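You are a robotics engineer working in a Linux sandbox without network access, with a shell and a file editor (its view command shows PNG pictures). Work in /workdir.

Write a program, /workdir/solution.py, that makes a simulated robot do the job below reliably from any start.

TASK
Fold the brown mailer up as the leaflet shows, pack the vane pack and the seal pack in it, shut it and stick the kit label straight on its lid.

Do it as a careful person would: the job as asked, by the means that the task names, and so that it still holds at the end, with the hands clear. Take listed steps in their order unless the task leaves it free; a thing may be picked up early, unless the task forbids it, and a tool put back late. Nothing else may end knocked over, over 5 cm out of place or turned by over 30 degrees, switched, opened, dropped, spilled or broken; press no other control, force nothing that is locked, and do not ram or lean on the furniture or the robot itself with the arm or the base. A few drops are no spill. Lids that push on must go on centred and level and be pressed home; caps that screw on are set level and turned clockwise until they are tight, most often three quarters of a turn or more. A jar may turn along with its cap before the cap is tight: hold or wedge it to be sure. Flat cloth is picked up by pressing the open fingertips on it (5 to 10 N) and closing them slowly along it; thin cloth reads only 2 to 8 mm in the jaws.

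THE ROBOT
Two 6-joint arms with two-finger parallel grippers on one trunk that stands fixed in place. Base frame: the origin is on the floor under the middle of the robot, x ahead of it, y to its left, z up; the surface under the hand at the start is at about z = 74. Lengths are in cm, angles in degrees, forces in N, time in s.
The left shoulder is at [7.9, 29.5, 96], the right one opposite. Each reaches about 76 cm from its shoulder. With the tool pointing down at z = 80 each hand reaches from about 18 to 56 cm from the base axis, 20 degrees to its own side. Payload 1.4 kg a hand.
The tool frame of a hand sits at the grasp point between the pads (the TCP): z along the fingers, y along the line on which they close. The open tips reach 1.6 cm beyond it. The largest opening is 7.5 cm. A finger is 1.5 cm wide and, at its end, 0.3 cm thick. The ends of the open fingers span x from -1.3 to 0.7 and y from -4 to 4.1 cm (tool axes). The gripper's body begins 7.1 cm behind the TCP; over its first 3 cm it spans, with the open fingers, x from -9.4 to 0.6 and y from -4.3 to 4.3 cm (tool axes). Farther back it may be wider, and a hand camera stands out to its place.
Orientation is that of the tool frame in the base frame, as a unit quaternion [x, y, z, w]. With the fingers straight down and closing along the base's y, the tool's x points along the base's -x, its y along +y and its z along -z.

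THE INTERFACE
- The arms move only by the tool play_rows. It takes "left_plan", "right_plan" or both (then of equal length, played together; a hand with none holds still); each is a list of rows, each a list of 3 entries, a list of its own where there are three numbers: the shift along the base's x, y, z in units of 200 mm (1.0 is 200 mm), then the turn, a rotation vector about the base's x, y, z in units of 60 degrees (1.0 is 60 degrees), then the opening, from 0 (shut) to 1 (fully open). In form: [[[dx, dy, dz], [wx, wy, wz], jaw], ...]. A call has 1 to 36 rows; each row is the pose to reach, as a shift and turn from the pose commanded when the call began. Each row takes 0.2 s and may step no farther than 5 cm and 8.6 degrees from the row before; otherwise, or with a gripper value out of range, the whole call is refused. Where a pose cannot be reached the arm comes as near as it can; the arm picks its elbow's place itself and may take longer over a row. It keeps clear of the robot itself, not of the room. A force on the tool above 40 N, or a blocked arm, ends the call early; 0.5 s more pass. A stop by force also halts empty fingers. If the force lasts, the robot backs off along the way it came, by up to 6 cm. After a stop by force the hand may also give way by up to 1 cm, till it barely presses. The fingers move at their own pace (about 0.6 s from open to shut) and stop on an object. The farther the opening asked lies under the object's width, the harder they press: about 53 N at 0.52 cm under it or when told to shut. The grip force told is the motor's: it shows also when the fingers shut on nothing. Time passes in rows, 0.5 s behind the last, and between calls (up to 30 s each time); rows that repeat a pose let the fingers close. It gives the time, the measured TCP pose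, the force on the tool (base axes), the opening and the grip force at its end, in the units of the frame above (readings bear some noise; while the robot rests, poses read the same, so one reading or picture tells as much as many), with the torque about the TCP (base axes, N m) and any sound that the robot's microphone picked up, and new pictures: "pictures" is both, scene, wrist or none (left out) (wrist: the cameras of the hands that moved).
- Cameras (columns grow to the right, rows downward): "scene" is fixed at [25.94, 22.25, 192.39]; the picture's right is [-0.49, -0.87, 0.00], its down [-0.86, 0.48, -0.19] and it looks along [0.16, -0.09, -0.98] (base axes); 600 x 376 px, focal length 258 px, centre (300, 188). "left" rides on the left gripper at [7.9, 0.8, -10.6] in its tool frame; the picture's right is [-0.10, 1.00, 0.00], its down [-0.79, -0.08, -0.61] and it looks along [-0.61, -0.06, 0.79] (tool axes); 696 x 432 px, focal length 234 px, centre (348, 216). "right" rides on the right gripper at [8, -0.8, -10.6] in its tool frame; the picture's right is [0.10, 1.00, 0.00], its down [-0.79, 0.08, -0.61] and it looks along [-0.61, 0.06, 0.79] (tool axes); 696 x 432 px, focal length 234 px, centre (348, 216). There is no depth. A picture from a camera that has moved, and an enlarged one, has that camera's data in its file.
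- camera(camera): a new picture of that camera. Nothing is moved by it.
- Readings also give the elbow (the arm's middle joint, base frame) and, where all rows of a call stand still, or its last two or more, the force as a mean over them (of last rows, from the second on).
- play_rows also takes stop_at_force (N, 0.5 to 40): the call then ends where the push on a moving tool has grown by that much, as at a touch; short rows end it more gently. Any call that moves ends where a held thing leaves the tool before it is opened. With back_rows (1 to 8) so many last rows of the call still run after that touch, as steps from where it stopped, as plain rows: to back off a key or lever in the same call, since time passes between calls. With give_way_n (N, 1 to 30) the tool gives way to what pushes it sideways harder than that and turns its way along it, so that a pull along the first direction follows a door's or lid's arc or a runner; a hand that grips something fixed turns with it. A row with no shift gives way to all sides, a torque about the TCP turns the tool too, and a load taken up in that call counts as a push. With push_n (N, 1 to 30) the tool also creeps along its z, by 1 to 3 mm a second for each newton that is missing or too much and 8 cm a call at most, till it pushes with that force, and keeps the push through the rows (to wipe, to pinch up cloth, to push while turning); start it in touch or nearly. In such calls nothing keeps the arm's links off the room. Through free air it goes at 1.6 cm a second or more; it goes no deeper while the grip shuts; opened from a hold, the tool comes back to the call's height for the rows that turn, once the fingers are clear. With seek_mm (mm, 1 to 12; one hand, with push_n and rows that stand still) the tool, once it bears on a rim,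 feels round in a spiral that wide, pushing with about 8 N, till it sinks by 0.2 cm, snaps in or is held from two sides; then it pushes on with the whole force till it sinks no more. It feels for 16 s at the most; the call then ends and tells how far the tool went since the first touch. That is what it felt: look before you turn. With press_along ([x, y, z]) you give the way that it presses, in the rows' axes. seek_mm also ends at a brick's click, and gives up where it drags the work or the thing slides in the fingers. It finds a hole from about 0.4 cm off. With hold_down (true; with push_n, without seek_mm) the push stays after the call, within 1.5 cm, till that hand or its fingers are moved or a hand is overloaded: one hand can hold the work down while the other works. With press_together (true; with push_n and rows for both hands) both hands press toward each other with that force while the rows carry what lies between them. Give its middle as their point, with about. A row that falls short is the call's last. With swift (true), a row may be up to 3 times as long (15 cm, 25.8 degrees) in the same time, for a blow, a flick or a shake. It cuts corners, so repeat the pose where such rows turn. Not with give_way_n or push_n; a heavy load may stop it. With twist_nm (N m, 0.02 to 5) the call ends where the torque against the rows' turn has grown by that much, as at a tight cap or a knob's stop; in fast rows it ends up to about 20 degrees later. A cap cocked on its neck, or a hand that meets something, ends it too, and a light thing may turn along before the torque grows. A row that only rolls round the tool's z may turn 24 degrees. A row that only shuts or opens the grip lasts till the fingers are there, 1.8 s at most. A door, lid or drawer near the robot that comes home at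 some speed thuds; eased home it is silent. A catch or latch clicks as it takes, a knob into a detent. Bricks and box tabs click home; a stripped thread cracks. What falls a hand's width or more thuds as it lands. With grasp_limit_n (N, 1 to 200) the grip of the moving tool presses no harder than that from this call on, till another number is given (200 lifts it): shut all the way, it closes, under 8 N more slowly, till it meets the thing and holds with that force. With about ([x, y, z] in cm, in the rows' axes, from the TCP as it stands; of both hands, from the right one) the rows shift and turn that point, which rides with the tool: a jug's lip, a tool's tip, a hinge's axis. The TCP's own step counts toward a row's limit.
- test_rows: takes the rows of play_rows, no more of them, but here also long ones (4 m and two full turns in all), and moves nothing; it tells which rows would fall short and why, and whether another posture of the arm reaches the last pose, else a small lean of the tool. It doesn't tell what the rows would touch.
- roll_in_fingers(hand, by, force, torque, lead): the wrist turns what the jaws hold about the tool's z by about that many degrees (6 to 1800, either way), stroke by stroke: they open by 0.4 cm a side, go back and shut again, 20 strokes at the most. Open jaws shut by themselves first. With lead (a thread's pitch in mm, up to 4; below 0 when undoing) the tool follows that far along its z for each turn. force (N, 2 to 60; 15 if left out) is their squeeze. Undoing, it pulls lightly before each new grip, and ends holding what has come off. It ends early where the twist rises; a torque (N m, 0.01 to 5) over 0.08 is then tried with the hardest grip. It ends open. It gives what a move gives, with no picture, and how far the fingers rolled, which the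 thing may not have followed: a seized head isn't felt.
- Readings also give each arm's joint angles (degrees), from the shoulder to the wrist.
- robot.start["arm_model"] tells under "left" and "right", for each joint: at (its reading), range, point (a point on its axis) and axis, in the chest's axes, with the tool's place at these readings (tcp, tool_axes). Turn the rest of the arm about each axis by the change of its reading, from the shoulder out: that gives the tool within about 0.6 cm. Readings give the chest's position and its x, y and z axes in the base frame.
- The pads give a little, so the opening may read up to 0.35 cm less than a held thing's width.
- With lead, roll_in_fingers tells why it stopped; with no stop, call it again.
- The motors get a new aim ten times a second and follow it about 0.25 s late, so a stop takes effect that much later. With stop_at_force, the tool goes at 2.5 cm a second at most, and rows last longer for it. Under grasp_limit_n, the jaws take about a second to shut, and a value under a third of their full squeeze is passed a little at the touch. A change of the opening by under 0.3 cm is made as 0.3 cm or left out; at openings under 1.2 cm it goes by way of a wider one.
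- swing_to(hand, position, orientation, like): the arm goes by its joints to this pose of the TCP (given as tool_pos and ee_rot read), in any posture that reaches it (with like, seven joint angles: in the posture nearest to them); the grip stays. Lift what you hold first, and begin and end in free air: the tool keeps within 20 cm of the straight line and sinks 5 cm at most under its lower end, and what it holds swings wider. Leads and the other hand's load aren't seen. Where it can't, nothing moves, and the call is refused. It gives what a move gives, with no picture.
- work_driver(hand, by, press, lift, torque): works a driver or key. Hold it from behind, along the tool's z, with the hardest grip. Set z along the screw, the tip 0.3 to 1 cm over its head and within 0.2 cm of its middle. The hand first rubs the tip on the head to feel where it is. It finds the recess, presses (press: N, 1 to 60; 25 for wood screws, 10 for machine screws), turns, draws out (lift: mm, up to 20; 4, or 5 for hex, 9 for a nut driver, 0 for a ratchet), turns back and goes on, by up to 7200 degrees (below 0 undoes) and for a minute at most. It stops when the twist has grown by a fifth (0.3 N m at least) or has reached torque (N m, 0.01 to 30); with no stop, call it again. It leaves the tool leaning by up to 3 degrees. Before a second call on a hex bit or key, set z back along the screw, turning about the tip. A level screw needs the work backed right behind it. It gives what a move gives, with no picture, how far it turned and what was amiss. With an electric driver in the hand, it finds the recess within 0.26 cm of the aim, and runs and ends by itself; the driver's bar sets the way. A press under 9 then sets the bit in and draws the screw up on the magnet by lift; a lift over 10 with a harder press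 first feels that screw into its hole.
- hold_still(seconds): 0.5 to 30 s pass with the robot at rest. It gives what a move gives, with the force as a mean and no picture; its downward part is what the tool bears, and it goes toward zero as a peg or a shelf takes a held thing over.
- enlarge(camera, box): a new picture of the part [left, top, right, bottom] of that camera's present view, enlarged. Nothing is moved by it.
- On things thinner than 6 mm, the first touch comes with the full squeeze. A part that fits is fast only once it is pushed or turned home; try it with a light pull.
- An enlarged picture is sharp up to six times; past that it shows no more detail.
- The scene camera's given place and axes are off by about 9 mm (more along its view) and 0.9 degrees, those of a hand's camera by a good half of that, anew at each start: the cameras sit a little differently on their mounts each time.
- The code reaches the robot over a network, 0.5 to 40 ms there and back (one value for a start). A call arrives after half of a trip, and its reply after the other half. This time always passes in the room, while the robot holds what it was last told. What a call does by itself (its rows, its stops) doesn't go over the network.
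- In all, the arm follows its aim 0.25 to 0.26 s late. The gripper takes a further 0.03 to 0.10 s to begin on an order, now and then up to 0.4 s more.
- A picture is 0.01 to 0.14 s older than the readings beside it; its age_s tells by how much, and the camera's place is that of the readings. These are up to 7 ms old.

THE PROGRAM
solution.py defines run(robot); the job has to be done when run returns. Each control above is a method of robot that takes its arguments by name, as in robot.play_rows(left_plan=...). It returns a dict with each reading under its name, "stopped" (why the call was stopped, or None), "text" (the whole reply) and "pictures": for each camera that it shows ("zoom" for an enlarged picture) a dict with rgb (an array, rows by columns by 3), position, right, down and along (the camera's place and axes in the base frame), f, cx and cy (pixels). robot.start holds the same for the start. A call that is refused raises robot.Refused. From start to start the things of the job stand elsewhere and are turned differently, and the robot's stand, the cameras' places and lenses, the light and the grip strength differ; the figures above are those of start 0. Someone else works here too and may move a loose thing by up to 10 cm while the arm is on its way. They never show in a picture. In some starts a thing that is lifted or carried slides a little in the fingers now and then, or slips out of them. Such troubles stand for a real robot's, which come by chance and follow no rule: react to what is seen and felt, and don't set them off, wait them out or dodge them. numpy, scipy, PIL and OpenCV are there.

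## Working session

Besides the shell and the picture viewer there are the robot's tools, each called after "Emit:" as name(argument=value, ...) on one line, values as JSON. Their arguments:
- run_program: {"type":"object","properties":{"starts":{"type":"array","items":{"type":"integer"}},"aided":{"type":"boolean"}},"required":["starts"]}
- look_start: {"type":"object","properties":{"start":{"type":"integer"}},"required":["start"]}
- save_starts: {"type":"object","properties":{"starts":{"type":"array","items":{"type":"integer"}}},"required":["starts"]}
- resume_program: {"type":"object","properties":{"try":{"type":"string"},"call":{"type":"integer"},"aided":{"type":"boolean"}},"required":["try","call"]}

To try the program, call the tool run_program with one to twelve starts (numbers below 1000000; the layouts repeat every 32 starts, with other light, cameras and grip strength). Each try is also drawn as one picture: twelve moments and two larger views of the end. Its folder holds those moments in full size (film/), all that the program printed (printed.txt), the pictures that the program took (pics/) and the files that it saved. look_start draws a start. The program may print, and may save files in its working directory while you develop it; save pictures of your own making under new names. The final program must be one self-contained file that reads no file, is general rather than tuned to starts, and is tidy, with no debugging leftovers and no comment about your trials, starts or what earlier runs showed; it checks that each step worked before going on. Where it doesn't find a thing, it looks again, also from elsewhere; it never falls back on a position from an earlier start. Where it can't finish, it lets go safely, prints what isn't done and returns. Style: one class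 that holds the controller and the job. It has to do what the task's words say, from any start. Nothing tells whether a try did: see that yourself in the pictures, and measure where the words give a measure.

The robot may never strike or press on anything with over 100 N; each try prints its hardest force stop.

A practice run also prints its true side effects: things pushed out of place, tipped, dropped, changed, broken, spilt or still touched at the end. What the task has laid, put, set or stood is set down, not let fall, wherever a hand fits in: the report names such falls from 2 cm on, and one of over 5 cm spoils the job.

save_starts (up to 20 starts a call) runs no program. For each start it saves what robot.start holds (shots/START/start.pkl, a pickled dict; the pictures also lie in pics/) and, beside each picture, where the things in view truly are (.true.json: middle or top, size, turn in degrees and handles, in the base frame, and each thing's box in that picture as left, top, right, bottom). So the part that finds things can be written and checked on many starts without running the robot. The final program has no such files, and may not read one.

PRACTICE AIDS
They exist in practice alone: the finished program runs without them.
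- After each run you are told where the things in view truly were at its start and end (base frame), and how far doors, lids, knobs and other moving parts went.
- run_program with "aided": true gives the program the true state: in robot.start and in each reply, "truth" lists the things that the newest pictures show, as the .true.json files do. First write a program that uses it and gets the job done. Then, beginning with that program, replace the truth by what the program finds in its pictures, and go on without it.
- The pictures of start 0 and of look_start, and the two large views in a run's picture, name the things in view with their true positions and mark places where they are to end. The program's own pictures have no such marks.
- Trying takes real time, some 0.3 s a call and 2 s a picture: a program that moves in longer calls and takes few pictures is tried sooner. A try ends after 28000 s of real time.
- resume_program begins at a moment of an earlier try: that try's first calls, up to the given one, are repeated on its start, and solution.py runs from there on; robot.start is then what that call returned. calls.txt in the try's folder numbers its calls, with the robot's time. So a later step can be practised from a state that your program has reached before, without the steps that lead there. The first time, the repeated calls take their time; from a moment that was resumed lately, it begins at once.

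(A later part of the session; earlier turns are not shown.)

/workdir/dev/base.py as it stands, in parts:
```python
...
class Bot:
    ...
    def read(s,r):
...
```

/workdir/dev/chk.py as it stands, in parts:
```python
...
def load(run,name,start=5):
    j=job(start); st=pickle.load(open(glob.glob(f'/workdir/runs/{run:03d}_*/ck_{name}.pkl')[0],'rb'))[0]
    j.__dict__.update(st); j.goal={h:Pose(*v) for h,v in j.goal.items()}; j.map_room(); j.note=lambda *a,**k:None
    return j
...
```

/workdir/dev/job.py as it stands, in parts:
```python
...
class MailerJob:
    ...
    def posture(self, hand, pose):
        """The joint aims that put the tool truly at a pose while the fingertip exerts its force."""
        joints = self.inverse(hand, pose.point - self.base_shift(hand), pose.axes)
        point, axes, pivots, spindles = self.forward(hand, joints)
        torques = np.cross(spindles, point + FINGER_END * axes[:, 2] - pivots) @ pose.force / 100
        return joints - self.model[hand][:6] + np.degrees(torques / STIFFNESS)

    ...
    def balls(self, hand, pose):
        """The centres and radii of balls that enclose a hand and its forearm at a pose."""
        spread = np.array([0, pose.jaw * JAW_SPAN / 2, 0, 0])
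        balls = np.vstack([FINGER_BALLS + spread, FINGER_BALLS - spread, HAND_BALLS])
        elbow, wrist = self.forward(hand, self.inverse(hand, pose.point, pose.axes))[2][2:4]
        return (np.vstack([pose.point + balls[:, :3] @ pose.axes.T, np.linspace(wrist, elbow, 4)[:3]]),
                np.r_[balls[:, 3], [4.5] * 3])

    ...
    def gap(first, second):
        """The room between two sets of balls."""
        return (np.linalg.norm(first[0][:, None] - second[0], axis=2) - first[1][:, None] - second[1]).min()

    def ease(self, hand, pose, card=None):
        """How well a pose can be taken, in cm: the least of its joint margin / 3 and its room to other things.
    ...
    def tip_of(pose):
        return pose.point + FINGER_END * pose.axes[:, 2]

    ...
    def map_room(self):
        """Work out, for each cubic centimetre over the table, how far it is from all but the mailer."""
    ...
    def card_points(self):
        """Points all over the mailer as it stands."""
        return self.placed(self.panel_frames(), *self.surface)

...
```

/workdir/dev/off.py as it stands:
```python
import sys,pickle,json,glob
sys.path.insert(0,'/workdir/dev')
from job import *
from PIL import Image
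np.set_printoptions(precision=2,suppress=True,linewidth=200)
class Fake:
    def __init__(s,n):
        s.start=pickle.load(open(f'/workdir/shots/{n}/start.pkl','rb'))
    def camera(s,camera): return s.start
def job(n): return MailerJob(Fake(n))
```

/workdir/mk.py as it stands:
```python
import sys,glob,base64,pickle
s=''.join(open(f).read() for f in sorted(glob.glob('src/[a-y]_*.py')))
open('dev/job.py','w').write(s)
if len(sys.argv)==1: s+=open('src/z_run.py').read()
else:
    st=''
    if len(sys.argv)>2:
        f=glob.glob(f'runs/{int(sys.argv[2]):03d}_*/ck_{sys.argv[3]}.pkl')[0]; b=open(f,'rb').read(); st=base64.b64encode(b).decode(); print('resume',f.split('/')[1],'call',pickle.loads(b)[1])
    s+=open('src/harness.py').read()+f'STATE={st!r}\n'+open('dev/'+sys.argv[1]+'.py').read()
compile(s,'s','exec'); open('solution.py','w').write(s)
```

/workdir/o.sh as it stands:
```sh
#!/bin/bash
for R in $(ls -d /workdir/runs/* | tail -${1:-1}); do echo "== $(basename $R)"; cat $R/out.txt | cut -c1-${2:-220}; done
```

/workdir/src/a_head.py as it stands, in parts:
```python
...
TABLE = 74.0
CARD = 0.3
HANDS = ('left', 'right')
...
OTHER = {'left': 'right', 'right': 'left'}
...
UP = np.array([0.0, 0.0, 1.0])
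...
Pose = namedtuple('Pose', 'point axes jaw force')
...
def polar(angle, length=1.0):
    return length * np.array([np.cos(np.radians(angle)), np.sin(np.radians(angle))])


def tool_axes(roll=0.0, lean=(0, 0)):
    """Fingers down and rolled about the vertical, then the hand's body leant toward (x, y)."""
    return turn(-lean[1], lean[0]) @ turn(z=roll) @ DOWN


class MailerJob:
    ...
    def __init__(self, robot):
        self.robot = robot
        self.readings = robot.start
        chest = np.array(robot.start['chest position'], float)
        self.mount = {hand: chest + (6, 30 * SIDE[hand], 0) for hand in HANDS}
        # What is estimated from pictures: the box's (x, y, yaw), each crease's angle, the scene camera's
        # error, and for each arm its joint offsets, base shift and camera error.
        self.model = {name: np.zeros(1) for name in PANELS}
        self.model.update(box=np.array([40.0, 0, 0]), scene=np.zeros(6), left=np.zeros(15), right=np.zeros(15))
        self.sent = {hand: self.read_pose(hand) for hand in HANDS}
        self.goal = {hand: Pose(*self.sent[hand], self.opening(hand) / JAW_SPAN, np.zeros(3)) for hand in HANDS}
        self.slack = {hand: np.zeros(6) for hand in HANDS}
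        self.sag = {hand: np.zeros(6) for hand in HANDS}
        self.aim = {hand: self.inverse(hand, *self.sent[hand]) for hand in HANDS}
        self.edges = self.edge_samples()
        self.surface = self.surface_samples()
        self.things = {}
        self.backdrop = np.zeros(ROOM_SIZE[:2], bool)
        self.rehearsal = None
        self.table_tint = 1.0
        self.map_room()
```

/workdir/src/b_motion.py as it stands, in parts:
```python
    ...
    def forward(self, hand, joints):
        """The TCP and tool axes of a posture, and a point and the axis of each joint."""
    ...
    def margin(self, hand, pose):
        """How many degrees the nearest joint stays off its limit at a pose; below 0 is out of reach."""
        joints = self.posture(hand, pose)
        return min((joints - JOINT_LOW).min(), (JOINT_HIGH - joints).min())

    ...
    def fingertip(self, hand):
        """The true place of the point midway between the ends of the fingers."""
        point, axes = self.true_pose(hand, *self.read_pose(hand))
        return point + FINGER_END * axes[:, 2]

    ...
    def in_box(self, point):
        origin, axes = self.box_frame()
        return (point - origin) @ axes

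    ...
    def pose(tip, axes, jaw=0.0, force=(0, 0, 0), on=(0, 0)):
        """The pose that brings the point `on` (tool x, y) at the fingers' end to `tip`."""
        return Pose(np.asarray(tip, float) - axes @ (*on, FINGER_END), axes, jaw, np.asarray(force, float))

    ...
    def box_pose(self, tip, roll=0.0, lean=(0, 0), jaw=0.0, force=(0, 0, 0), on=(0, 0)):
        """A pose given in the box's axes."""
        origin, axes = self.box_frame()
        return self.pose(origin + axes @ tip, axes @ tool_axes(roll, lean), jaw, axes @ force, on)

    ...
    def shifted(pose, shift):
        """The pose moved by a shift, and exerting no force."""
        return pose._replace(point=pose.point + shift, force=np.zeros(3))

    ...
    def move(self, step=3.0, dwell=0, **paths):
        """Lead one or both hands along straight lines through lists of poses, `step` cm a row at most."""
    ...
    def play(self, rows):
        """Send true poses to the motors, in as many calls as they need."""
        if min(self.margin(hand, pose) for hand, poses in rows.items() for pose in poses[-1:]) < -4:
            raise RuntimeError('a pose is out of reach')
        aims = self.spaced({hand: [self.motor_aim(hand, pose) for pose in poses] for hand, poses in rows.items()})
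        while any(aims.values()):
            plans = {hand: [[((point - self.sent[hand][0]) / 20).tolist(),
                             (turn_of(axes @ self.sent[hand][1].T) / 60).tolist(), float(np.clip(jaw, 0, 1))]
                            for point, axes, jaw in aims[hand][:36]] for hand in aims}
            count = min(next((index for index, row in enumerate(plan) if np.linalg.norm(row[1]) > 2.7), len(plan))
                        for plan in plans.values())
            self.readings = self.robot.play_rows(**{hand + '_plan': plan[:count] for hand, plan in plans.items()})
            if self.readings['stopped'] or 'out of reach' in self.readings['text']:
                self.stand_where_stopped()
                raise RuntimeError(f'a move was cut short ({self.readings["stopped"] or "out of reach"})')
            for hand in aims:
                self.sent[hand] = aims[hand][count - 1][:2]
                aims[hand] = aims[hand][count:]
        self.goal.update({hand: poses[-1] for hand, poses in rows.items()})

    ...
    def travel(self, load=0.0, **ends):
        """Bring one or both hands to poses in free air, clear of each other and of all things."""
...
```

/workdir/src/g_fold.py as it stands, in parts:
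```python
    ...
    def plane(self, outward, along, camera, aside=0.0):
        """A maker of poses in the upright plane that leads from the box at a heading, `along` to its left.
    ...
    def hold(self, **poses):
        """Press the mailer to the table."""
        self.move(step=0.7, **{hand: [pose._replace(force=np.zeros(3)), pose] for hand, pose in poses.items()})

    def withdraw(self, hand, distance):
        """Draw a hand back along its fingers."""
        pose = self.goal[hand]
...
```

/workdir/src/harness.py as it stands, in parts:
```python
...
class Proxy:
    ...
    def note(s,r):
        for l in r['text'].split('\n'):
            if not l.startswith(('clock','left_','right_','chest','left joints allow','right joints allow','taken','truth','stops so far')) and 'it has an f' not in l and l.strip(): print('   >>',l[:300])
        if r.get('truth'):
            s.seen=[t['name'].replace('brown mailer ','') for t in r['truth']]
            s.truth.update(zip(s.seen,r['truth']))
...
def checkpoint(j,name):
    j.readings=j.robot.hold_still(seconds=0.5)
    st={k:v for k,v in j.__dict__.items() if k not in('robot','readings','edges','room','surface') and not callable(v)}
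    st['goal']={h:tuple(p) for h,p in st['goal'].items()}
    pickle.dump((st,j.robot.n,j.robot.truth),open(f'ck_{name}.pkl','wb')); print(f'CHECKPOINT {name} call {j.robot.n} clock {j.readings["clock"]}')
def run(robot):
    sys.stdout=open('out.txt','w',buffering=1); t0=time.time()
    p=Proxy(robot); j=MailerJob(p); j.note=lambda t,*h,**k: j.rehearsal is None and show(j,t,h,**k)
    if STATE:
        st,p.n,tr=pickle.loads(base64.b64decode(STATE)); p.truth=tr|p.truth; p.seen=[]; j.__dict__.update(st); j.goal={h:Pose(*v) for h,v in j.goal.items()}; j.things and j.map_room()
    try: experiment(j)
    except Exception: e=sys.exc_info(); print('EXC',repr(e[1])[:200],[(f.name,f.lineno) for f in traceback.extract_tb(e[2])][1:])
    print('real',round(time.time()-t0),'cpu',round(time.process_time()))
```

```bash
cd /workdir; ./o.sh
```

```text
== 046_start5
place [ 43.   0. -90.] 2.5729794387739755
294 #175 slid [ 43.   0. -90.] back=87? flap=13? lbe=-16? rbe=-16? box [42.3, -0.6] -90.0 tilt 0
[ 42.07  -0.56 -89.68]
CHECKPOINT A call 178 clock 295.5
313 #184 pried back=85 flap=13? lbe=-16? rbe=-16 box [43.2, -0.4] -93.0 tilt 0 l [-2.12 -5.16  4.33] want [ -3.   -11.02   4.73] F [-0.31 -1.4  -0.3 ] w 0.0
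315 #186 pry back=85 flap=13? lbe=-16? rbe=-16 box [43.2, -0.3] -93.0 tilt 0 l [ -3.08 -14.55   3.01] want [ -3.   -14.45   3.  ] F [ 4.23  4.78 -1.8 ] w 0.0 r [5.29 2.04 0.24] want [5.  2.  0.3] F [ 2.29 -1.41 23.6 ] w 
319 #188 70 back=85 flap=13? lbe=-16? rbe=-16 box [43.2, -0.3] -93.0 tilt 0 l [-1.99 -4.56  7.36] want [-3.   -8.44  4.49] F [ 1.51  1.39 -0.9 ] w 0.0 r [5.28 2.05 0.25] want [5.  2.  0.3] F [ 2.69 -1.71 24.8 ] w 0.0
321 #190 109 back=85 flap=13? lbe=-16? rbe=-16 box [43.2, -0.3] -93.0 tilt 0 l [-4.09 -2.76  5.55] want [-3.   -4.92  4.77] F [-2.32 -2.89  3.1 ] w 0.0 r [5.28 2.05 0.25] want [5.  2.  0.3] F [ 1.89 -1.91 24.3 ] w 0.0
326 #194 bear 126 back=85 flap=13? lbe=-16? rbe=-16 box [43.2, -0.3] -93.0 tilt 0 l [-5.39 -3.17  2.89] want [-3.   -3.57  4.11] F [ 2.21  2.69 -2.6 ] w 0.0
328 #197 bear 135 back=85 flap=13? lbe=-16? rbe=-16 box [43.2, -0.3] -93.0 tilt 0 l [-5.96 -3.64  1.28] want [-3.   -2.97  3.62] F [-2.11 -2.19  0.8 ] w 0.0
332 #200 bear 126 back=85 flap=13? lbe=-16? rbe=-16 box [43.3, -0.3] -93.0 tilt 0 l [-5.44 -3.18  2.95] want [-3.   -3.6   4.13] F [ 2.11  1.09 -1.9 ] w 0.0
338 #203 bear 135 back=85 flap=13? lbe=-16? rbe=-16 box [43.3, -0.3] -93.0 tilt 0 l [-6.07 -3.73  1.17] want [-3.   -2.95  3.6 ] F [-0.7 -0.7  1.1] w 0.0
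347 #206 bear 125 back=85 flap=13? lbe=-16? rbe=-16 box [43.3, -0.3] -93.0 tilt 0 l [-5.17 -3.14  2.95] want [-3.   -3.65  4.16] F [1.9  0.69 0.4 ] w 0.0
361 #209 done back=85 flap=13? lbe=-16? rbe=-16 box [43.3, -0.3] -93.0 tilt 0 l [-3.11 -9.28  9.99] want [-3.   -9.3   9.95] F [ 0.9  0.4 -4.9] w 0.0
CHECKPOINT front call 211 clock 364.2
real 85 cpu 6
```

```bash
cd /workdir; python - <<'E'
s=open('src/b_motion.py').read()
s=s.replace('''        """Send true poses to the motors, in as many calls as they need."""
''','''        """Send true poses to the motors, in as many calls as they need; a hand that holds meets the other's push."""
        for hand, hold in list(self.holding.items()):
            if hand in rows:
                del self.holding[hand]
            else:
                rows[hand] = [hold._replace(force=hold.force - pose.force * (0.5, 0.5, 0)) for pose in rows[OTHER[hand]]]
''')
open('src/b_motion.py','w').write(s)
s=open('src/a_head.py').read()
s=s.replace("        self.rehearsal = None\n","        self.rehearsal = None\n        self.holding = {}\n")
open('src/a_head.py','w').write(s)
s=open('src/g_fold.py').read()
s=s.replace("""pose] for hand, pose in poses.items()})
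""","""pose] for hand, pose in poses.items()})
        if self.rehearsal is None:
            self.holding = poses
""")
open('src/g_fold.py','w').write(s)
s=open('src/harness.py').read()
s=s.replace("    st['goal']={h:tuple(p) for h,p in st['goal'].items()}\n","    for k in('goal','holding'): st[k]={h:tuple(p) for h,p in st[k].items()}\n").replace("j.things and j.map_room()","j.holding={h:Pose(*v) for h,v in j.holding.items()}; j.map_room()")
open('src/harness.py','w').write(s)
E
cat > dev/x9.py <<'E'
def experiment(j):
    T=j.robot.truth
    hold=j.box_pose((5,2,CARD),180,(42,-5),force=-22*UP)
    j.travel(left=j.plane(-90,-3,-1,25)((13.6,2),-3),right=j.shifted(hold,2*UP)); j.hold(right=hold)
    def h():
        j.robot.camera(camera='left'); return f"{T['front wall']['now']}{'' if 'front wall' in j.robot.seen else '?'} {j.in_box(j.fingertip('left'))}"
    for aside,tilt,dn,F in ((25,-3,4,11),(15,-3,4,11),(5,-3,4,11),(25,-3,6,9),(15,-3,6,9),(15,-10,6,9),(25,-10,6,9),(15,5,6,9),(15,-3,4,7)):
        at=j.plane(-90,-3,-1,aside); e=12.65
        j.move(step=1.5,left=at((e+1.2,1.5),tilt))
        j.move(step=.5,left=[at((e+.9,0),tilt,(0,-3))]); s=f'{aside,tilt,dn,F} {j.in_box(j.fingertip("left"))}'
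        j.move(step=.5,left=[at((e,0),tilt,(-4,-dn)),at((e,0),tilt,(-F-2,-dn))]); s+=' | '+h()
        for a in (5,12):
            j.move(step=.7,left=at((6.15,0)+polar(a,6.5),tilt-a/2,polar(a+90,.13*a)-polar(a,F))); s+=' | '+h()
        print(s,T['brown mailer']['centre'][:2],T['brown mailer']['yaw'])
        j.move(step=1.5,left=at((e+1.5,2),tilt))
E
python mk.py x9 46 A
```

```text
resume 046_start5 call 178
```

Emit:
resume_program(try="046_start5", call=178, aided=true)

```text
start 5: the program ran to its end; ended at 308 s after 5 calls; force stops 1, the hardest at 40 N; side effects: sk box is still touched; picture: runs/047_start5/film.png
truly, at the start (base frame, cm): brown mailer middle [38.9, -1.4, 74.1], turned -93.0 degrees; vane pack middle [37.3, 35.7, 74.9], turned -81.0 degrees; brown mailer inside top [39.3, -1.4, 74.3], turned -93.0 degrees; seal pack middle [53.7, 22.4, 74.8], turned 74.0 degrees; kit label middle [55.7, -31.2, 81.5], turned -119.0 degrees; brown mailer right front ear middle [29.1, -13.2, 74.1], turned to -0.0 degrees (shut 90.0, open 0.0); brown mailer right outer wall middle [38.3, -14.4, 74.1], turned to 0.0 degrees (shut 90.0, open 0.0); brown mailer right wall top middle [38.2, -18.0, 74.1], turned to 0.0 degrees (shut 90.0, open 0.0); brown mailer front wall middle [29.6, -0.9, 74.1], turned to 0.0 degrees (shut 90.0, open 0.0); brown mailer right inner wall middle [38.0, -21.5, 74.1], turned to 0.0 degrees (shut 90.0, open 0.0); brown mailer right back ear middle [47.6, -14.0, 74.1], turned to 0.0 degrees (shut 90.0, open 0.0); brown mailer back wall middle [48.3, -1.8, 74.1], turned to -0.0 degrees (shut 90.0, open 0.0); brown mailer left front ear middle [30.2, 11.3, 74.1], turned to -0.0 degrees (shut 90.0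, open 0.0); brown mailer left outer wall middle [39.5, 11.7, 74.1], turned to 0.0 degrees (shut 90.0, open 0.0); brown mailer right lid wing middle [57.1, -13.3, 74.1], turned to 0.0 degrees (shut 90.0, open 0.0); brown mailer lid middle [57.5, -2.2, 74.1], turned to -0.0 degrees (shut 90.0, open 0.0)
truly, at the end (base frame, cm): brown mailer middle [42.9, -0.4, 74.1], turned -92.0 degrees; vane pack middle [28.5, 54.1, 74.9], turned -180.0 degrees; brown mailer inside top [43.3, -0.4, 74.3], turned -92.0 degrees; seal pack middle [39.8, 54.2, 74.8], turned 0.0 degrees; kit label middle [55.7, -31.2, 81.5], turned -119.0 degrees; brown mailer front wall middle [33.5, -0.2, 74.2], turned to 0.0 degrees (shut 90.0, open 0.0); brown mailer right outer wall middle [42.5, -13.5, 74.2], turned to 0.2 degrees (shut 90.0, open 0.0); brown mailer back wall middle [49.2, -0.6, 77.4], turned to 86.2 degrees (shut 90.0, open 0.0); brown mailer right back ear middle [49.7, -12.7, 77.2], turned to -16.3 degrees (shut 90.0, open 0.0); brown mailer left front ear middle [33.9, 12.1, 74.2], turned to 0.1 degrees (shut 90.0, open 0.0); brown mailer right wall top middle [42.4, -17.1, 74.2], turned to 0.3 degrees (shut 90.0, open 0.0); brown mailer right lid wing middle [49.5, -11.7, 86.7], turned to 0.1 degrees (shut 90.0, open 0.0); brown mailer right front ear middle [33.3, -12.4, 74.2], turned to 0.4 degrees (shut 90.0, open 0.0); brown mailer lid middle [49.8, -0.6, 86.6], turned to 0.4 degrees (shut 90.0, open 0.0); brown mailer right inner wall middle [42.3, -20.6, 74.2], turned to -0.0 degrees (shut 90.0, open 0.0); brown mailer left outer wall middle [43.2, 12.7, 74.2], turned to 0.1 degrees (shut 90.0, open 0.0)
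truly, parts that move: brown mailer right front ear turns from 90 (shut) to 0 (open) degrees: -0 at the start, -0 to 0.4 on the way, 0.4 at the end; brown mailer right outer wall turns from 90 (shut) to 0 (open) degrees: 0 at the start, 0 to 0.2 on the way, 0.2 at the end; brown mailer right wall top turns from 90 (shut) to 0 (open) degrees: 0 at the start, 0 to 0.3 on the way, 0.3 at the end; brown mailer front wall turns from 90 (shut) to 0 (open) degrees: 0 at the start, 0 to 0.1 on the way, 0 at the end; brown mailer right inner wall turns from 90 (shut) to 0 (open) degrees: 0 at the start, 0 to 0 on the way, -0 at the end; brown mailer right back ear turns from 90 (shut) to 0 (open) degrees: 0 at the start, -16.3 to 0 on the way, -16.3 at the end; brown mailer back wall turns from 90 (shut) to 0 (open) degrees: -0 at the start, -0 to 88.4 on the way, 86.2 at the end; brown mailer left front ear turns from 90 (shut) to 0 (open) degrees: -0 at the start, -0 to 0.1 on the way, 0.1 at the end
```

```bash
cd /workdir; ./o.sh
```

```text
== 047_start5
   >> stopped in row 4 (right hand): the force on the tool passed its limit at 40 N (the readings are from after the stop); the commanded pose is now the measured one
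EXC RuntimeError('a move was cut short (stopped in row 4 (right hand): the force on the tool passed its limit at 40 N (the readings are from after the stop); the commanded pose is now the measured one)') [('experiment', 
real 10 cpu 2
```

```bash
cd /workdir; ls runs/047_start5/film; tail -6 runs/047_start5/calls.txt | cut -c1-250; cat > dev/t6.py <<'E'
from chk import *
import time
j=load(46,'A'); print(j.model['box'],j.model['back'],j.model['flap'],[j.goal[h].point for h in HANDS],j.things)
def play(rows):
    card=KDTree(j.card_points())
    n=len(next(iter(rows.values())))
    for i in range(n):
        for h in rows: j.goal[h]=rows[h][i]
        print(i,[(j.in_box(j.tip_of(j.goal[h])),round(j.ease(h,j.goal[h],card),1)) for h in rows], round(j.gap(*[j.balls(h,j.goal[h]) for h in HANDS]),1))
j.play=play
hold=j.box_pose((5,2,CARD),180,(42,-5),force=-22*UP)
j.travel(left=j.plane(-90,-3,-1,25)((13.6,2),-3),right=j.shifted(hold,2*UP))
print(j.posture('right',hold),j.posture('right',j.shifted(hold,0)))
E
cd dev; python t6.py | sed 's/array//g;s/np.float64//g'
```

```text
00_273s.png
01_273s.png
02_288s.png
03_288s.png
04_288s.png
05_288s.png
06_304s.png
07_304s.png
08_304s.png
09_304s.png
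10_308s.png
11_308s.png
178 295.5 s hold_still
179 302.2 s play_rows
180 304.2 s play_rows
181 304.9 s play_rows
182 306.3 s play_rows
183 307.6 s play_rows
[ 42.07  -0.56 -89.68] [87.34] [12.] [([27. , 44. , 99.6]), ([ 27. , -44. ,  99.6])] {'label': ([ 55.6, -31.1, -28. ]), 'vane pack': ([28., 54.,  0.]), 'seal pack': ([40., 54.,  0.])}
0 [(([-43.52, -13.56,  23.22]), (5.0)), (([ 42.67, -13.83,  23.14]), (2.8))] 62.1
1 [(([-42.4 , -12.3 ,  22.43]), (5.8)), (([ 41.99, -12.35,  22.28]), (3.6))] 61.5
2 [(([-41.08, -11.2 ,  21.66]), (6.5)), (([ 41.12, -10.94,  21.43]), (4.4))] 60.7
3 [(([-39.75, -10.1 ,  20.89]), (7.3)), (([40.25, -9.54, 20.59]), (5.2))] 59.9
4 [(([-38.26,  -9.19,  20.13]), (8.0)), (([39.2 , -8.24, 19.76]), (6.1))] 59.0
5 [(([-36.77,  -8.28,  19.36]), (8.8)), (([38.16, -6.94, 18.93]), (6.9))] 58.1
6 [(([-35.13,  -7.59,  18.62]), (9.6)), (([36.95, -5.76, 18.13]), (7.7))] 57.0
7 [(([-33.5 ,  -6.89,  17.87]), (10.3)), (([35.74, -4.58, 17.32]), (8.5))] 55.9
8 [(([-31.75,  -6.43,  17.14]), (11.1)), (([34.38, -3.55, 16.54]), (9.3))] 54.8
9 [(([-30.  ,  -5.96,  16.41]), (11.8)), (([33.01, -2.51, 15.76]), (10.1))] 51.7
10 [(([-28.18,  -5.75,  15.69]), (11.6)), (([31.52, -1.64, 15.01]), (10.9))] 48.4
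11 [(([-26.36,  -5.53,  14.98]), (11.5)), (([30.03, -0.76, 14.26]), (11.0))] 45.2
12 [(([-24.5 ,  -5.57,  14.29]), (11.3)), (([28.42, -0.06, 13.54]), (10.2))] 41.9
13 [(([-22.64,  -5.61,  13.6 ]), (11.0)), (([26.82,  0.63, 12.82]), (9.6))] 38.7
14 [(([-20.78,  -5.91,  12.93]), (9.6)), (([25.12,  1.14, 12.13]), (9.4))] 35.5
15 [(([-18.92,  -6.22,  12.26]), (8.4)), (([23.42,  1.65, 11.44]), (9.0))] 32.3
16 [(([-17.1 ,  -6.78,  11.62]), (7.5)), (([21.66,  1.95, 10.79]), (7.4))] 29.3
17 [(([-15.28,  -7.34,  10.97]), (6.3)), (([19.9 ,  2.26, 10.14]), (5.9))] 26.3
18 [(([-13.53,  -8.15,  10.36]), (5.0)), (([18.09,  2.35,  9.53]), (4.5))] 23.5
19 [(([-11.79,  -8.97,   9.74]), (4.3)), (([16.28,  2.44,  8.92]), (3.4))] 20.8
20 [(([-10.15, -10.02,   9.15]), (3.0)), (([14.46,  2.32,  8.36]), (2.7))] 18.4
21 [(([ -8.52, -11.07,   8.56]), (2.4)), (([12.64,  2.2 ,  7.79]), (2.5))] 16.2
22 [(([ -7.03, -12.34,   8.  ]), (2.9)), (([10.82,  1.86,  7.26]), (2.6))] 14.3
23 [(([ -5.54, -13.61,   7.45]), (3.7)), (([9.01, 1.52, 6.74]), (2.2))] 12.6
24 [(([ -4.19, -13.63,   4.76]), (5.7)), (([7.02, 1.89, 4.54]), (1.6))] 10.4
25 [(([ -3.  , -13.9 ,   2.02]), (5.0)), (([5. , 2. , 2.3]), (1.4))] 8.6
[ 22.13  50.24 109.57  18.07 -30.54 -58.5 ] [ 22.13  43.42 105.57   9.86 -36.85 -58.94]
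```

View /workdir/runs/047_start5/film.png

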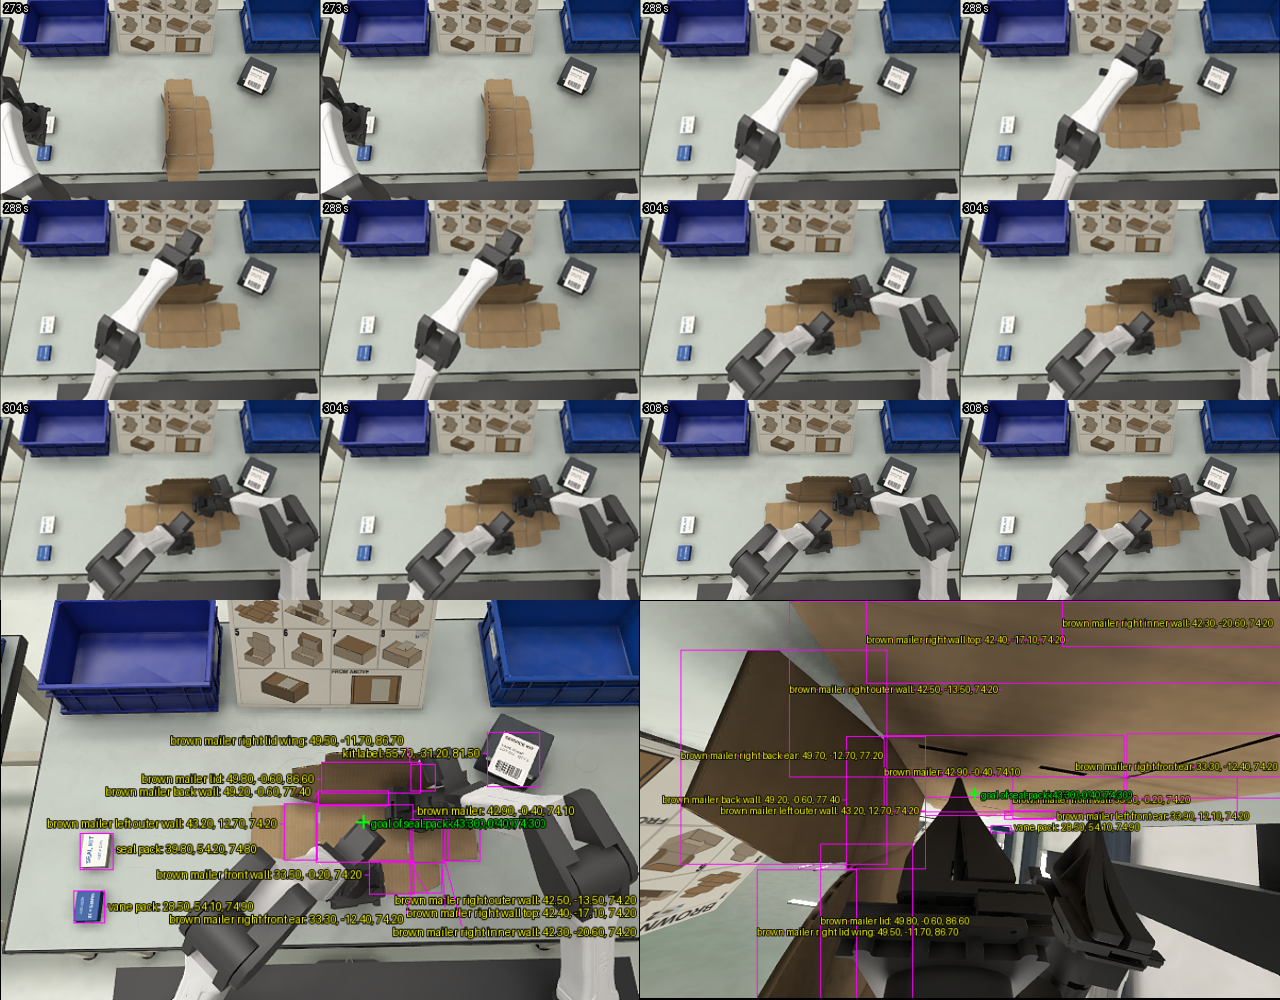

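```bash
cd /workdir; python - <<'E'
s=open('dev/x9.py').read()
s=s.replace("    j.travel(left=j.plane","""    o=j.play
    def pl(rows):
        try: o(rows)
        finally:
            if j.robot.n<192: j.note('play',*HANDS)
    j.play=pl
    j.travel(left=j.plane""").replace("-22*UP","-18*UP")
open('dev/x9.py','w').write(s)
E
python mk.py x9 46 A
```

```text
resume 046_start5 call 178
```

Emit:
resume_program(try="046_start5", call=178, aided=true)

```text
start 5: the program ran to its end; ended at 316 s after 20 calls; force stops 0; side effects: sk box is still touched; picture: runs/048_start5/film.png
truly, at the start (base frame, cm): brown mailer middle [38.9, -1.4, 74.1], turned -93.0 degrees; vane pack middle [37.3, 35.7, 74.9], turned -81.0 degrees; brown mailer inside top [39.3, -1.4, 74.3], turned -93.0 degrees; seal pack middle [53.7, 22.4, 74.8], turned 74.0 degrees; kit label middle [55.7, -31.2, 81.5], turned -119.0 degrees; brown mailer right front ear middle [29.1, -13.2, 74.1], turned to -0.0 degrees (shut 90.0, open 0.0); brown mailer right outer wall middle [38.3, -14.4, 74.1], turned to 0.0 degrees (shut 90.0, open 0.0); brown mailer right wall top middle [38.2, -18.0, 74.1], turned to 0.0 degrees (shut 90.0, open 0.0); brown mailer front wall middle [29.6, -0.9, 74.1], turned to 0.0 degrees (shut 90.0, open 0.0); brown mailer right inner wall middle [38.0, -21.5, 74.1], turned to 0.0 degrees (shut 90.0, open 0.0); brown mailer right back ear middle [47.6, -14.0, 74.1], turned to 0.0 degrees (shut 90.0, open 0.0); brown mailer back wall middle [48.3, -1.8, 74.1], turned to -0.0 degrees (shut 90.0, open 0.0); brown mailer left front ear middle [30.2, 11.3, 74.1], turned to -0.0 degrees (shut 90.0, open 0.0); brown mailer left outer wall middle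 [39.5, 11.7, 74.1], turned to 0.0 degrees (shut 90.0, open 0.0); brown mailer right lid wing middle [57.1, -13.3, 74.1], turned to 0.0 degrees (shut 90.0, open 0.0); brown mailer lid middle [57.5, -2.2, 74.1], turned to -0.0 degrees (shut 90.0, open 0.0)
truly, at the end (base frame, cm): brown mailer middle [43.0, -0.3, 74.1], turned -92.0 degrees; vane pack middle [28.5, 54.1, 74.9], turned -180.0 degrees; brown mailer inside top [43.4, -0.3, 74.3], turned -92.0 degrees; seal pack middle [39.8, 54.2, 74.8], turned 0.0 degrees; kit label middle [55.7, -31.2, 81.5], turned -119.0 degrees; brown mailer front wall middle [33.7, 0.1, 74.2], turned to 0.0 degrees (shut 90.0, open 0.0); brown mailer right outer wall middle [42.5, -13.4, 74.2], turned to 0.1 degrees (shut 90.0, open 0.0); brown mailer back wall middle [49.4, -0.6, 77.4], turned to 85.5 degrees (shut 90.0, open 0.0); brown mailer right back ear middle [49.7, -12.7, 77.2], turned to -16.2 degrees (shut 90.0, open 0.0); brown mailer left front ear middle [34.3, 12.3, 74.2], turned to 0.1 degrees (shut 90.0, open 0.0); brown mailer right wall top middle [42.3, -17.0, 74.2], turned to 0.3 degrees (shut 90.0, open 0.0); brown mailer right lid wing middle [49.6, -11.7, 86.7], turned to 0.1 degrees (shut 90.0, open 0.0); brown mailer right front ear middle [33.2, -12.1, 74.2], turned to 0.4 degrees (shut 90.0, open 0.0); brown mailer lid middle [50.1, -0.6, 86.6], turned to 0.4 degrees (shut 90.0, open 0.0); brown mailer right inner wall middle [42.2, -20.5, 74.2], turned to -0.0 degrees (shut 90.0, open 0.0); brown mailer left outer wall middle [43.6, 12.8, 74.2], turned to 0.1 degrees (shut 90.0, open 0.0)
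truly, parts that move: brown mailer right front ear turns from 90 (shut) to 0 (open) degrees: -0 at the start, -0 to 0.4 on the way, 0.4 at the end; brown mailer right outer wall turns from 90 (shut) to 0 (open) degrees: 0 at the start, 0 to 0.2 on the way, 0.1 at the end; brown mailer right wall top turns from 90 (shut) to 0 (open) degrees: 0 at the start, 0 to 0.3 on the way, 0.3 at the end; brown mailer front wall turns from 90 (shut) to 0 (open) degrees: 0 at the start, 0 to 0.1 on the way, 0 at the end; brown mailer right inner wall turns from 90 (shut) to 0 (open) degrees: 0 at the start, 0 to 0 on the way, -0 at the end; brown mailer right back ear turns from 90 (shut) to 0 (open) degrees: 0 at the start, -16.3 to 0 on the way, -16.2 at the end; brown mailer back wall turns from 90 (shut) to 0 (open) degrees: -0 at the start, -0 to 87 on the way, 85.5 at the end; brown mailer left front ear turns from 90 (shut) to 0 (open) degrees: -0 at the start, -0 to 0.1 on the way, 0.1 at the end
```

```bash
cd /workdir; ./o.sh 1 300 | sed 's/flap=13? lbe=-16?* rbe=-16?*//'
```

```text
== 048_start5
303 #180 play back=87  box [42.3, -0.6] -90.0 tilt 0 l [ -2.96 -13.91   1.94] want [ -3.   -13.9    2.02] F [-1.4   0.21  0.6 ] w 0.0 r [4.93 1.98 2.04] want [5.  2.  2.3] F [ 0.69 -2.3   0.5 ] w 0.0
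305 #182 play back=87  box [42.4, -0.5] -90.0 tilt 0 l [ -2.96 -13.91   1.94] want [ -3.   -13.9    2.02] F [-1.2   0.31  0.9 ] w 0.0 r [5.17 1.83 0.46] want [5.  2.  0.3] F [ 2.49 -1.91 22.8 ] w 0.0
306 #184 play back=87  box [42.4, -0.5] -90.0 tilt 0 l [ -3.   -14.12   1.45] want [ -3.   -14.15   1.52] F [1.11 1.19 1.7 ] w 0.0 r [5.18 1.82 0.47] want [5.  2.  0.3] F [ 2.79 -2.22 21.7 ] w 0.0
307 #186 play back=87  box [42.4, -0.5] -90.0 tilt 0 l [ -3.55 -14.38   0.34] want [ -3.   -13.85   0.02] F [-3.22 -3.88  8.7 ] w 0.0 r [5.18 1.82 0.46] want [5.  2.  0.3] F [ 2.09 -1.81 20.7 ] w 0.0
308 #188 play back=86  box [42.7, -0.4] -91.0 tilt 0 l [-1.08 -4.93  3.02] want [ -3.   -12.95   0.02] F [-3.31 -2.58 -0.8 ] w 0.0 r [5.26 1.43 0.29] want [5.  2.  0.3] F [ 2.83  5.18 20.7 ] w 0.0
309 #191 play back=86  box [42.7, -0.4] -91.0 tilt 0 l [-0.71 -5.68  3.35] want [ -3.   -12.92   0.6 ] F [-5.13 -5.57  1.6 ] w 0.0 r [5.25 1.54 0.3 ] want [5.  2.  0.3] F [ 2.81  2.38 22.4 ] w 0.0
(25, -3, 4, 11) [ -3.55 -14.38   0.34] | 0.0 [-1.08 -4.93  3.02] | 0.0 [-0.71 -5.68  3.35] | 0.0 [-1.04 -5.62  3.46] [42.7, -0.4] -91.0
   >> stopped in row 4 (right hand): the arm was blocked (hand on something outside); the commanded pose is now the measured one
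EXC RuntimeError('a move was cut short (stopped in row 4 (right hand): the arm was blocked (hand on something outside); the commanded pose is now the measured one)') [('experiment', 1249), ('move', 290), ('pl', 1238), ('play', 311)]
real 23 cpu 2
```

```bash
cd /workdir; python - <<'E'
s=open('src/b_motion.py').read()
a=s.index('''        """Send true poses to the motors, in as many calls as they need; a hand'''); b=s.index("        if min(self.margin(hand, pose) for hand, poses in rows")
s=s[:a]+'''        """Send true poses to the motors, in as many calls as they need."""\n'''+s[b:]
open('src/b_motion.py','w').write(s)
s=open('src/a_head.py').read()
s=s.replace("        self.holding = {}\n","")
open('src/a_head.py','w').write(s)
s=open('src/g_fold.py').read()
s=s.replace("""        if self.rehearsal is None:
            self.holding = poses
""","")
open('src/g_fold.py','w').write(s)
s=open('src/harness.py').read()
s=s.replace("for k in('goal','holding')","for k in('goal',)").replace("j.holding={h:Pose(*v) for h,v in j.holding.items()}; ","")
open('src/harness.py','w').write(s)
E
cat > dev/x9.py <<'E'
def experiment(j):
    T=j.robot.truth
    hold=j.box_pose((5,2,CARD),180,(42,-5),force=(0,-4,-16))
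    j.travel(left=j.plane(-90,-3,-1,25)((13.6,2),-3),right=j.shifted(hold,2*UP)); j.hold(right=hold)
    def h():
        j.robot.camera(camera='left'); return f"{T['front wall']['now']}{'' if 'front wall' in j.robot.seen else '?'} {j.in_box(j.fingertip('left'))}"
    for aside,tilt,dn,F in ((15,10,6,9),(5,-3,4,9),(15,-3,7,9),(25,10,6,9),(25,-3,8,9),(15,3,4,9),(5,10,4,9),(15,-12,7,9),(15,10,6,7)):
        at=j.plane(-90,-3,-1,aside); e=12.65
        j.move(step=1.5,left=at((e+1.2,1.5),tilt))
        j.move(step=.5,left=[at((e+.9,0),tilt,(0,-3))]); s=f'{aside,tilt,dn,F} {j.in_box(j.fingertip("left"))}'
        j.move(step=.5,left=[at((e,0),tilt,(-4,-dn)),at((e,0),tilt,(-F-1,-dn))]); s+=' | '+h()
        for a in (5,12):
            j.move(step=.7,left=at((6.15,0)+polar(a,6.5),tilt-a/2,polar(a+90,.13*a)-polar(a,F))); s+=' | '+h()
        print(s,T['brown mailer']['centre'][:2],T['brown mailer']['yaw'])
        j.move(step=1.5,left=at((e+1.5,2),tilt))
    for lean in (0,40):
      for F in (6,9,12,15,18,22):
        p=j.pose((36,34,TABLE),tool_axes(-60,(0,lean)),force=-F*UP)
        if F==6: j.travel(left=j.shifted(p,2*UP)); j.move(step=.7,left=j.shifted(p,0))
        q=j.posture('left',p); print(lean,F,q-j.posture('left',j.shifted(p,0)),np.linalg.norm(j.forward('left',q)[0]-p.point).round(1),end=' ')
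        try: j.move(step=.7,dwell=10,left=p); print(j.readings['left_contact_force'])
        except RuntimeError as e: print(str(e)[:80]); break
      j.move(left=j.shifted(p,3*UP))
E
python mk.py x9 46 A
```

```text
resume 046_start5 call 178
```

Emit:
resume_program(try="046_start5", call=178, aided=true)

```text
start 5: the program ran to its end; ended at 408 s after 101 calls; force stops 0; side effects: sk box is still touched; picture: runs/049_start5/film.png
truly, at the start (base frame, cm): brown mailer middle [38.9, -1.4, 74.1], turned -93.0 degrees; vane pack middle [37.3, 35.7, 74.9], turned -81.0 degrees; brown mailer inside top [39.3, -1.4, 74.3], turned -93.0 degrees; seal pack middle [53.7, 22.4, 74.8], turned 74.0 degrees; kit label middle [55.7, -31.2, 81.5], turned -119.0 degrees; brown mailer right front ear middle [29.1, -13.2, 74.1], turned to -0.0 degrees (shut 90.0, open 0.0); brown mailer right outer wall middle [38.3, -14.4, 74.1], turned to 0.0 degrees (shut 90.0, open 0.0); brown mailer right wall top middle [38.2, -18.0, 74.1], turned to 0.0 degrees (shut 90.0, open 0.0); brown mailer front wall middle [29.6, -0.9, 74.1], turned to 0.0 degrees (shut 90.0, open 0.0); brown mailer right inner wall middle [38.0, -21.5, 74.1], turned to 0.0 degrees (shut 90.0, open 0.0); brown mailer right back ear middle [47.6, -14.0, 74.1], turned to 0.0 degrees (shut 90.0, open 0.0); brown mailer back wall middle [48.3, -1.8, 74.1], turned to -0.0 degrees (shut 90.0, open 0.0); brown mailer left front ear middle [30.2, 11.3, 74.1], turned to -0.0 degrees (shut 90.0, open 0.0); brown mailer left outer wall middle [39.5, 11.7, 74.1], turned to 0.0 degrees (shut 90.0, open 0.0); brown mailer right lid wing middle [57.1, -13.3, 74.1], turned to 0.0 degrees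 (shut 90.0, open 0.0); brown mailer lid middle [57.5, -2.2, 74.1], turned to -0.0 degrees (shut 90.0, open 0.0)
truly, at the end (base frame, cm): brown mailer middle [43.0, -0.2, 74.1], turned -93.0 degrees; vane pack middle [28.5, 54.1, 74.9], turned -180.0 degrees; brown mailer inside top [43.4, -0.2, 74.3], turned -93.0 degrees; kit label middle [55.7, -31.2, 81.5], turned -119.0 degrees; brown mailer right outer wall middle [42.4, -13.3, 74.2], turned to 0.2 degrees (shut 90.0, open 0.0); brown mailer back wall middle [49.3, -0.4, 77.4], turned to 87.5 degrees (shut 90.0, open 0.0); brown mailer right back ear middle [49.5, -12.6, 77.2], turned to -16.2 degrees (shut 90.0, open 0.0); brown mailer right wall top middle [42.3, -16.8, 74.2], turned to 0.3 degrees (shut 90.0, open 0.0); brown mailer right front ear middle [33.2, -12.0, 74.2], turned to 0.4 degrees (shut 90.0, open 0.0); brown mailer right lid wing middle [49.1, -11.6, 86.7], turned to 0.1 degrees (shut 90.0, open 0.0); brown mailer front wall middle [33.6, 0.2, 74.2], turned to 0.8 degrees (shut 90.0, open 0.0); brown mailer lid middle [49.6, -0.5, 86.6], turned to 0.5 degrees (shut 90.0, open 0.0); brown mailer right inner wall middle [42.1, -20.4, 74.2], turned to -0.0 degrees (shut 90.0, open 0.0); brown mailer left inner wall middle [43.9, 20.0, 74.2], turned to -0.0 degrees (shut 90.0, open 0.0); brown mailer left back ear middle [50.6, 11.6, 77.2], turned to -16.1 degrees (shut 90.0, open 0.0); brown mailer left outer wall middle [43.6, 12.9, 74.2], turned to 0.1 degrees (shut 90.0, open 0.0)
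truly, parts that move: brown mailer right front ear turns from 90 (shut) to 0 (open) degrees: -0 at the start, -0 to 0.4 on the way, 0.4 at the end; brown mailer right outer wall turns from 90 (shut) to 0 (open) degrees: 0 at the start, 0 to 0.3 on the way, 0.2 at the end; brown mailer right wall top turns from 90 (shut) to 0 (open) degrees: 0 at the start, 0 to 0.3 on the way, 0.3 at the end; brown mailer front wall turns from 90 (shut) to 0 (open) degrees: 0 at the start, 0 to 8.2 on the way, 0.8 at the end; brown mailer right inner wall turns from 90 (shut) to 0 (open) degrees: 0 at the start, 0 to 0 on the way, -0 at the end; brown mailer right back ear turns from 90 (shut) to 0 (open) degrees: 0 at the start, -16.3 to 0 on the way, -16.2 at the end; brown mailer back wall turns from 90 (shut) to 0 (open) degrees: -0 at the start, -0 to 87.6 on the way, 87.5 at the end; brown mailer left front ear turns from 90 (shut) to 0 (open) degrees: -0 at the start, -0 to 0.1 on the way, 0.1 at the end
```

```bash
cd /workdir; ./o.sh 1 300 | sed 's/flap=13? lbe=-16?* rbe=-16?*//'
```

```text
== 049_start5
(15, 10, 6, 9) [ -3.33 -14.34   0.37] | 0.1 [-1.73 -8.34  2.25] | 0.1 [-1.54 -8.15  2.35] | 0.1 [-1.45 -7.77  3.05] [42.3, -0.5] -90.0
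(5, -3, 4, 9) [ -3.34 -14.21   0.22] | -0.0 [ -3.61 -12.13   0.32] | 4.9 [ -3.56 -12.1    0.89] | 7.9 [ -3.57 -12.02   1.27] [42.5, -0.4] -91.0
(15, -3, 7, 9) [ -3.49 -14.27   0.27] | -0.0 [ -3.76 -11.86   0.36] | 5.4 [ -3.73 -11.77   1.04] | 8.2 [ -3.72 -11.73   1.36] [42.8, -0.3] -91.0
(25, 10, 6, 9) [ -3.45 -14.45   0.45] | 0.0 [ -3.71 -11.73   0.52] | 1.4 [ -3.7  -11.62   0.84] | 6.4 [ -3.7  -11.52   1.34] [43.0, -0.3] -92.0
(25, -3, 8, 9) [ -3.47 -14.21   0.4 ] | 0.1 [-2.31 -7.49  1.57] | 0.1 [-1.21 -7.34  2.41] | 0.1 [-1.23 -6.94  3.  ] [43.0, -0.3] -92.0
(15, 3, 4, 9) [ -3.37 -14.26   0.34] | 0.1 [-1.62 -7.84  1.78] | 0.1 [-1.26 -7.88  2.45] | 0.1 [-1.28 -7.52  2.97] [43.0, -0.3] -92.0
(5, 10, 4, 9) [ -3.23 -14.31   0.29] | 0.1 [-1.6  -8.67  1.29] | 0.1 [-1.49 -8.38  2.03] | 0.1 [-1.39 -8.05  2.77] [43.0, -0.3] -92.0
(15, -12, 7, 9) [ -3.35 -13.92   0.27] | -0.0 [ -3.6  -11.58   0.28] | 0.8 [-1.   -7.39  1.84] | 0.8 [-1.39 -7.8   2.13] [43.0, -0.2] -92.0
(15, 10, 6, 7) [ -3.52 -14.38   0.37] | 0.8 [ -2.99 -10.68   1.09] | 0.8 [-1.69 -9.29  2.24] | 0.8 [-1.62 -8.74  2.95] [43.0, -0.2] -92.0
0 6 [ 0.    1.1   0.58 -0.61  0.94  0.  ] 0.6 [2.2, 0.5, 6.6]
0 9 [ 0.    1.65  0.86 -0.92  1.41  0.  ] 1.0 [1.4, -0.5, 6.7]
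0 12 [ 0.    2.2   1.15 -1.22  1.88  0.  ] 1.4 [0.8, -0.3, 9.4]
0 15 [ 0.    2.75  1.44 -1.53  2.35  0.  ] 1.9 [0.3, 0.4, 12.7]
0 18 [ 0.    3.3   1.73 -1.84  2.83  0.  ] 2.4 [-0.3, -0.5, 16.1]
0 22 [ 0.    4.04  2.11 -2.24  3.45  0.  ] 3.0 [-0.3, 0.1, 18.9]
40 6 [ 0.    1.07  0.36 -2.27 -1.67  0.49] 2.3 [-0.3, 0.2, 8.6]
40 9 [ 0.    1.61  0.54 -3.4  -2.51  0.73] 2.8 [0.1, 0.1, 10.6]
40 12 [ 0.    2.14  0.72 -4.53 -3.34  0.97] 3.3 [0.3, -0.1, 12.0]
40 15 [ 0.    2.68  0.9  -5.67 -4.18  1.21] 3.8 [-0.7, -1.0, 15.5]
40 18 [ 0.    3.22  1.08 -6.8  -5.01  1.46] 4.3 [0.0, 1.5, 17.5]
40 22 [ 0.    3.93  1.32 -8.31 -6.12  1.78] 5.0 [-2.4, -1.8, 20.6]
real 115 cpu 3
```

```bash
cd /workdir; cat > dev/x9.py <<'E'
def experiment(j):
    T=j.robot.truth
    hold=j.box_pose((5,2,CARD),180,(42,-5),force=(0,-4,-16))
    j.travel(left=j.plane(-90,-3,-1,25)((13.6,2),-3),right=j.shifted(hold,2*UP)); j.hold(right=hold)
    def t(): p=j.in_box(j.fingertip('left')); return f'{-p[1]:.2f},{p[2]:.2f}'
    for aside,tilt,dn in ((15,3,3),(15,3,7),(0,3,3),(0,-10,3),(0,12,3),(25,-3,3),(-8,3,3)):
        at=j.plane(-90,-3,-1,aside); e=12.65
        j.move(step=1.5,left=at((e+1.2,1.5),tilt))
        j.move(step=.5,left=[at((e+.7,0.2),tilt,(0,-dn))]); s=f'{aside,tilt,dn} {t()}'
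        for F in range(2,17,2):
            j.move(step=.5,left=at((e,0.2),tilt,(-F,-dn))); s+=f' |{F} {t()}'
            if j.in_box(j.fingertip('left'))[1]>-10.5: break
        j.robot.camera(camera='left')
        print(s,T['brown mailer']['centre'][:2],T['brown mailer']['yaw'])
        j.move(step=1.5,left=at((e+1.5,2),tilt))
E
python mk.py x9 46 A
```

```text
resume 046_start5 call 178
```

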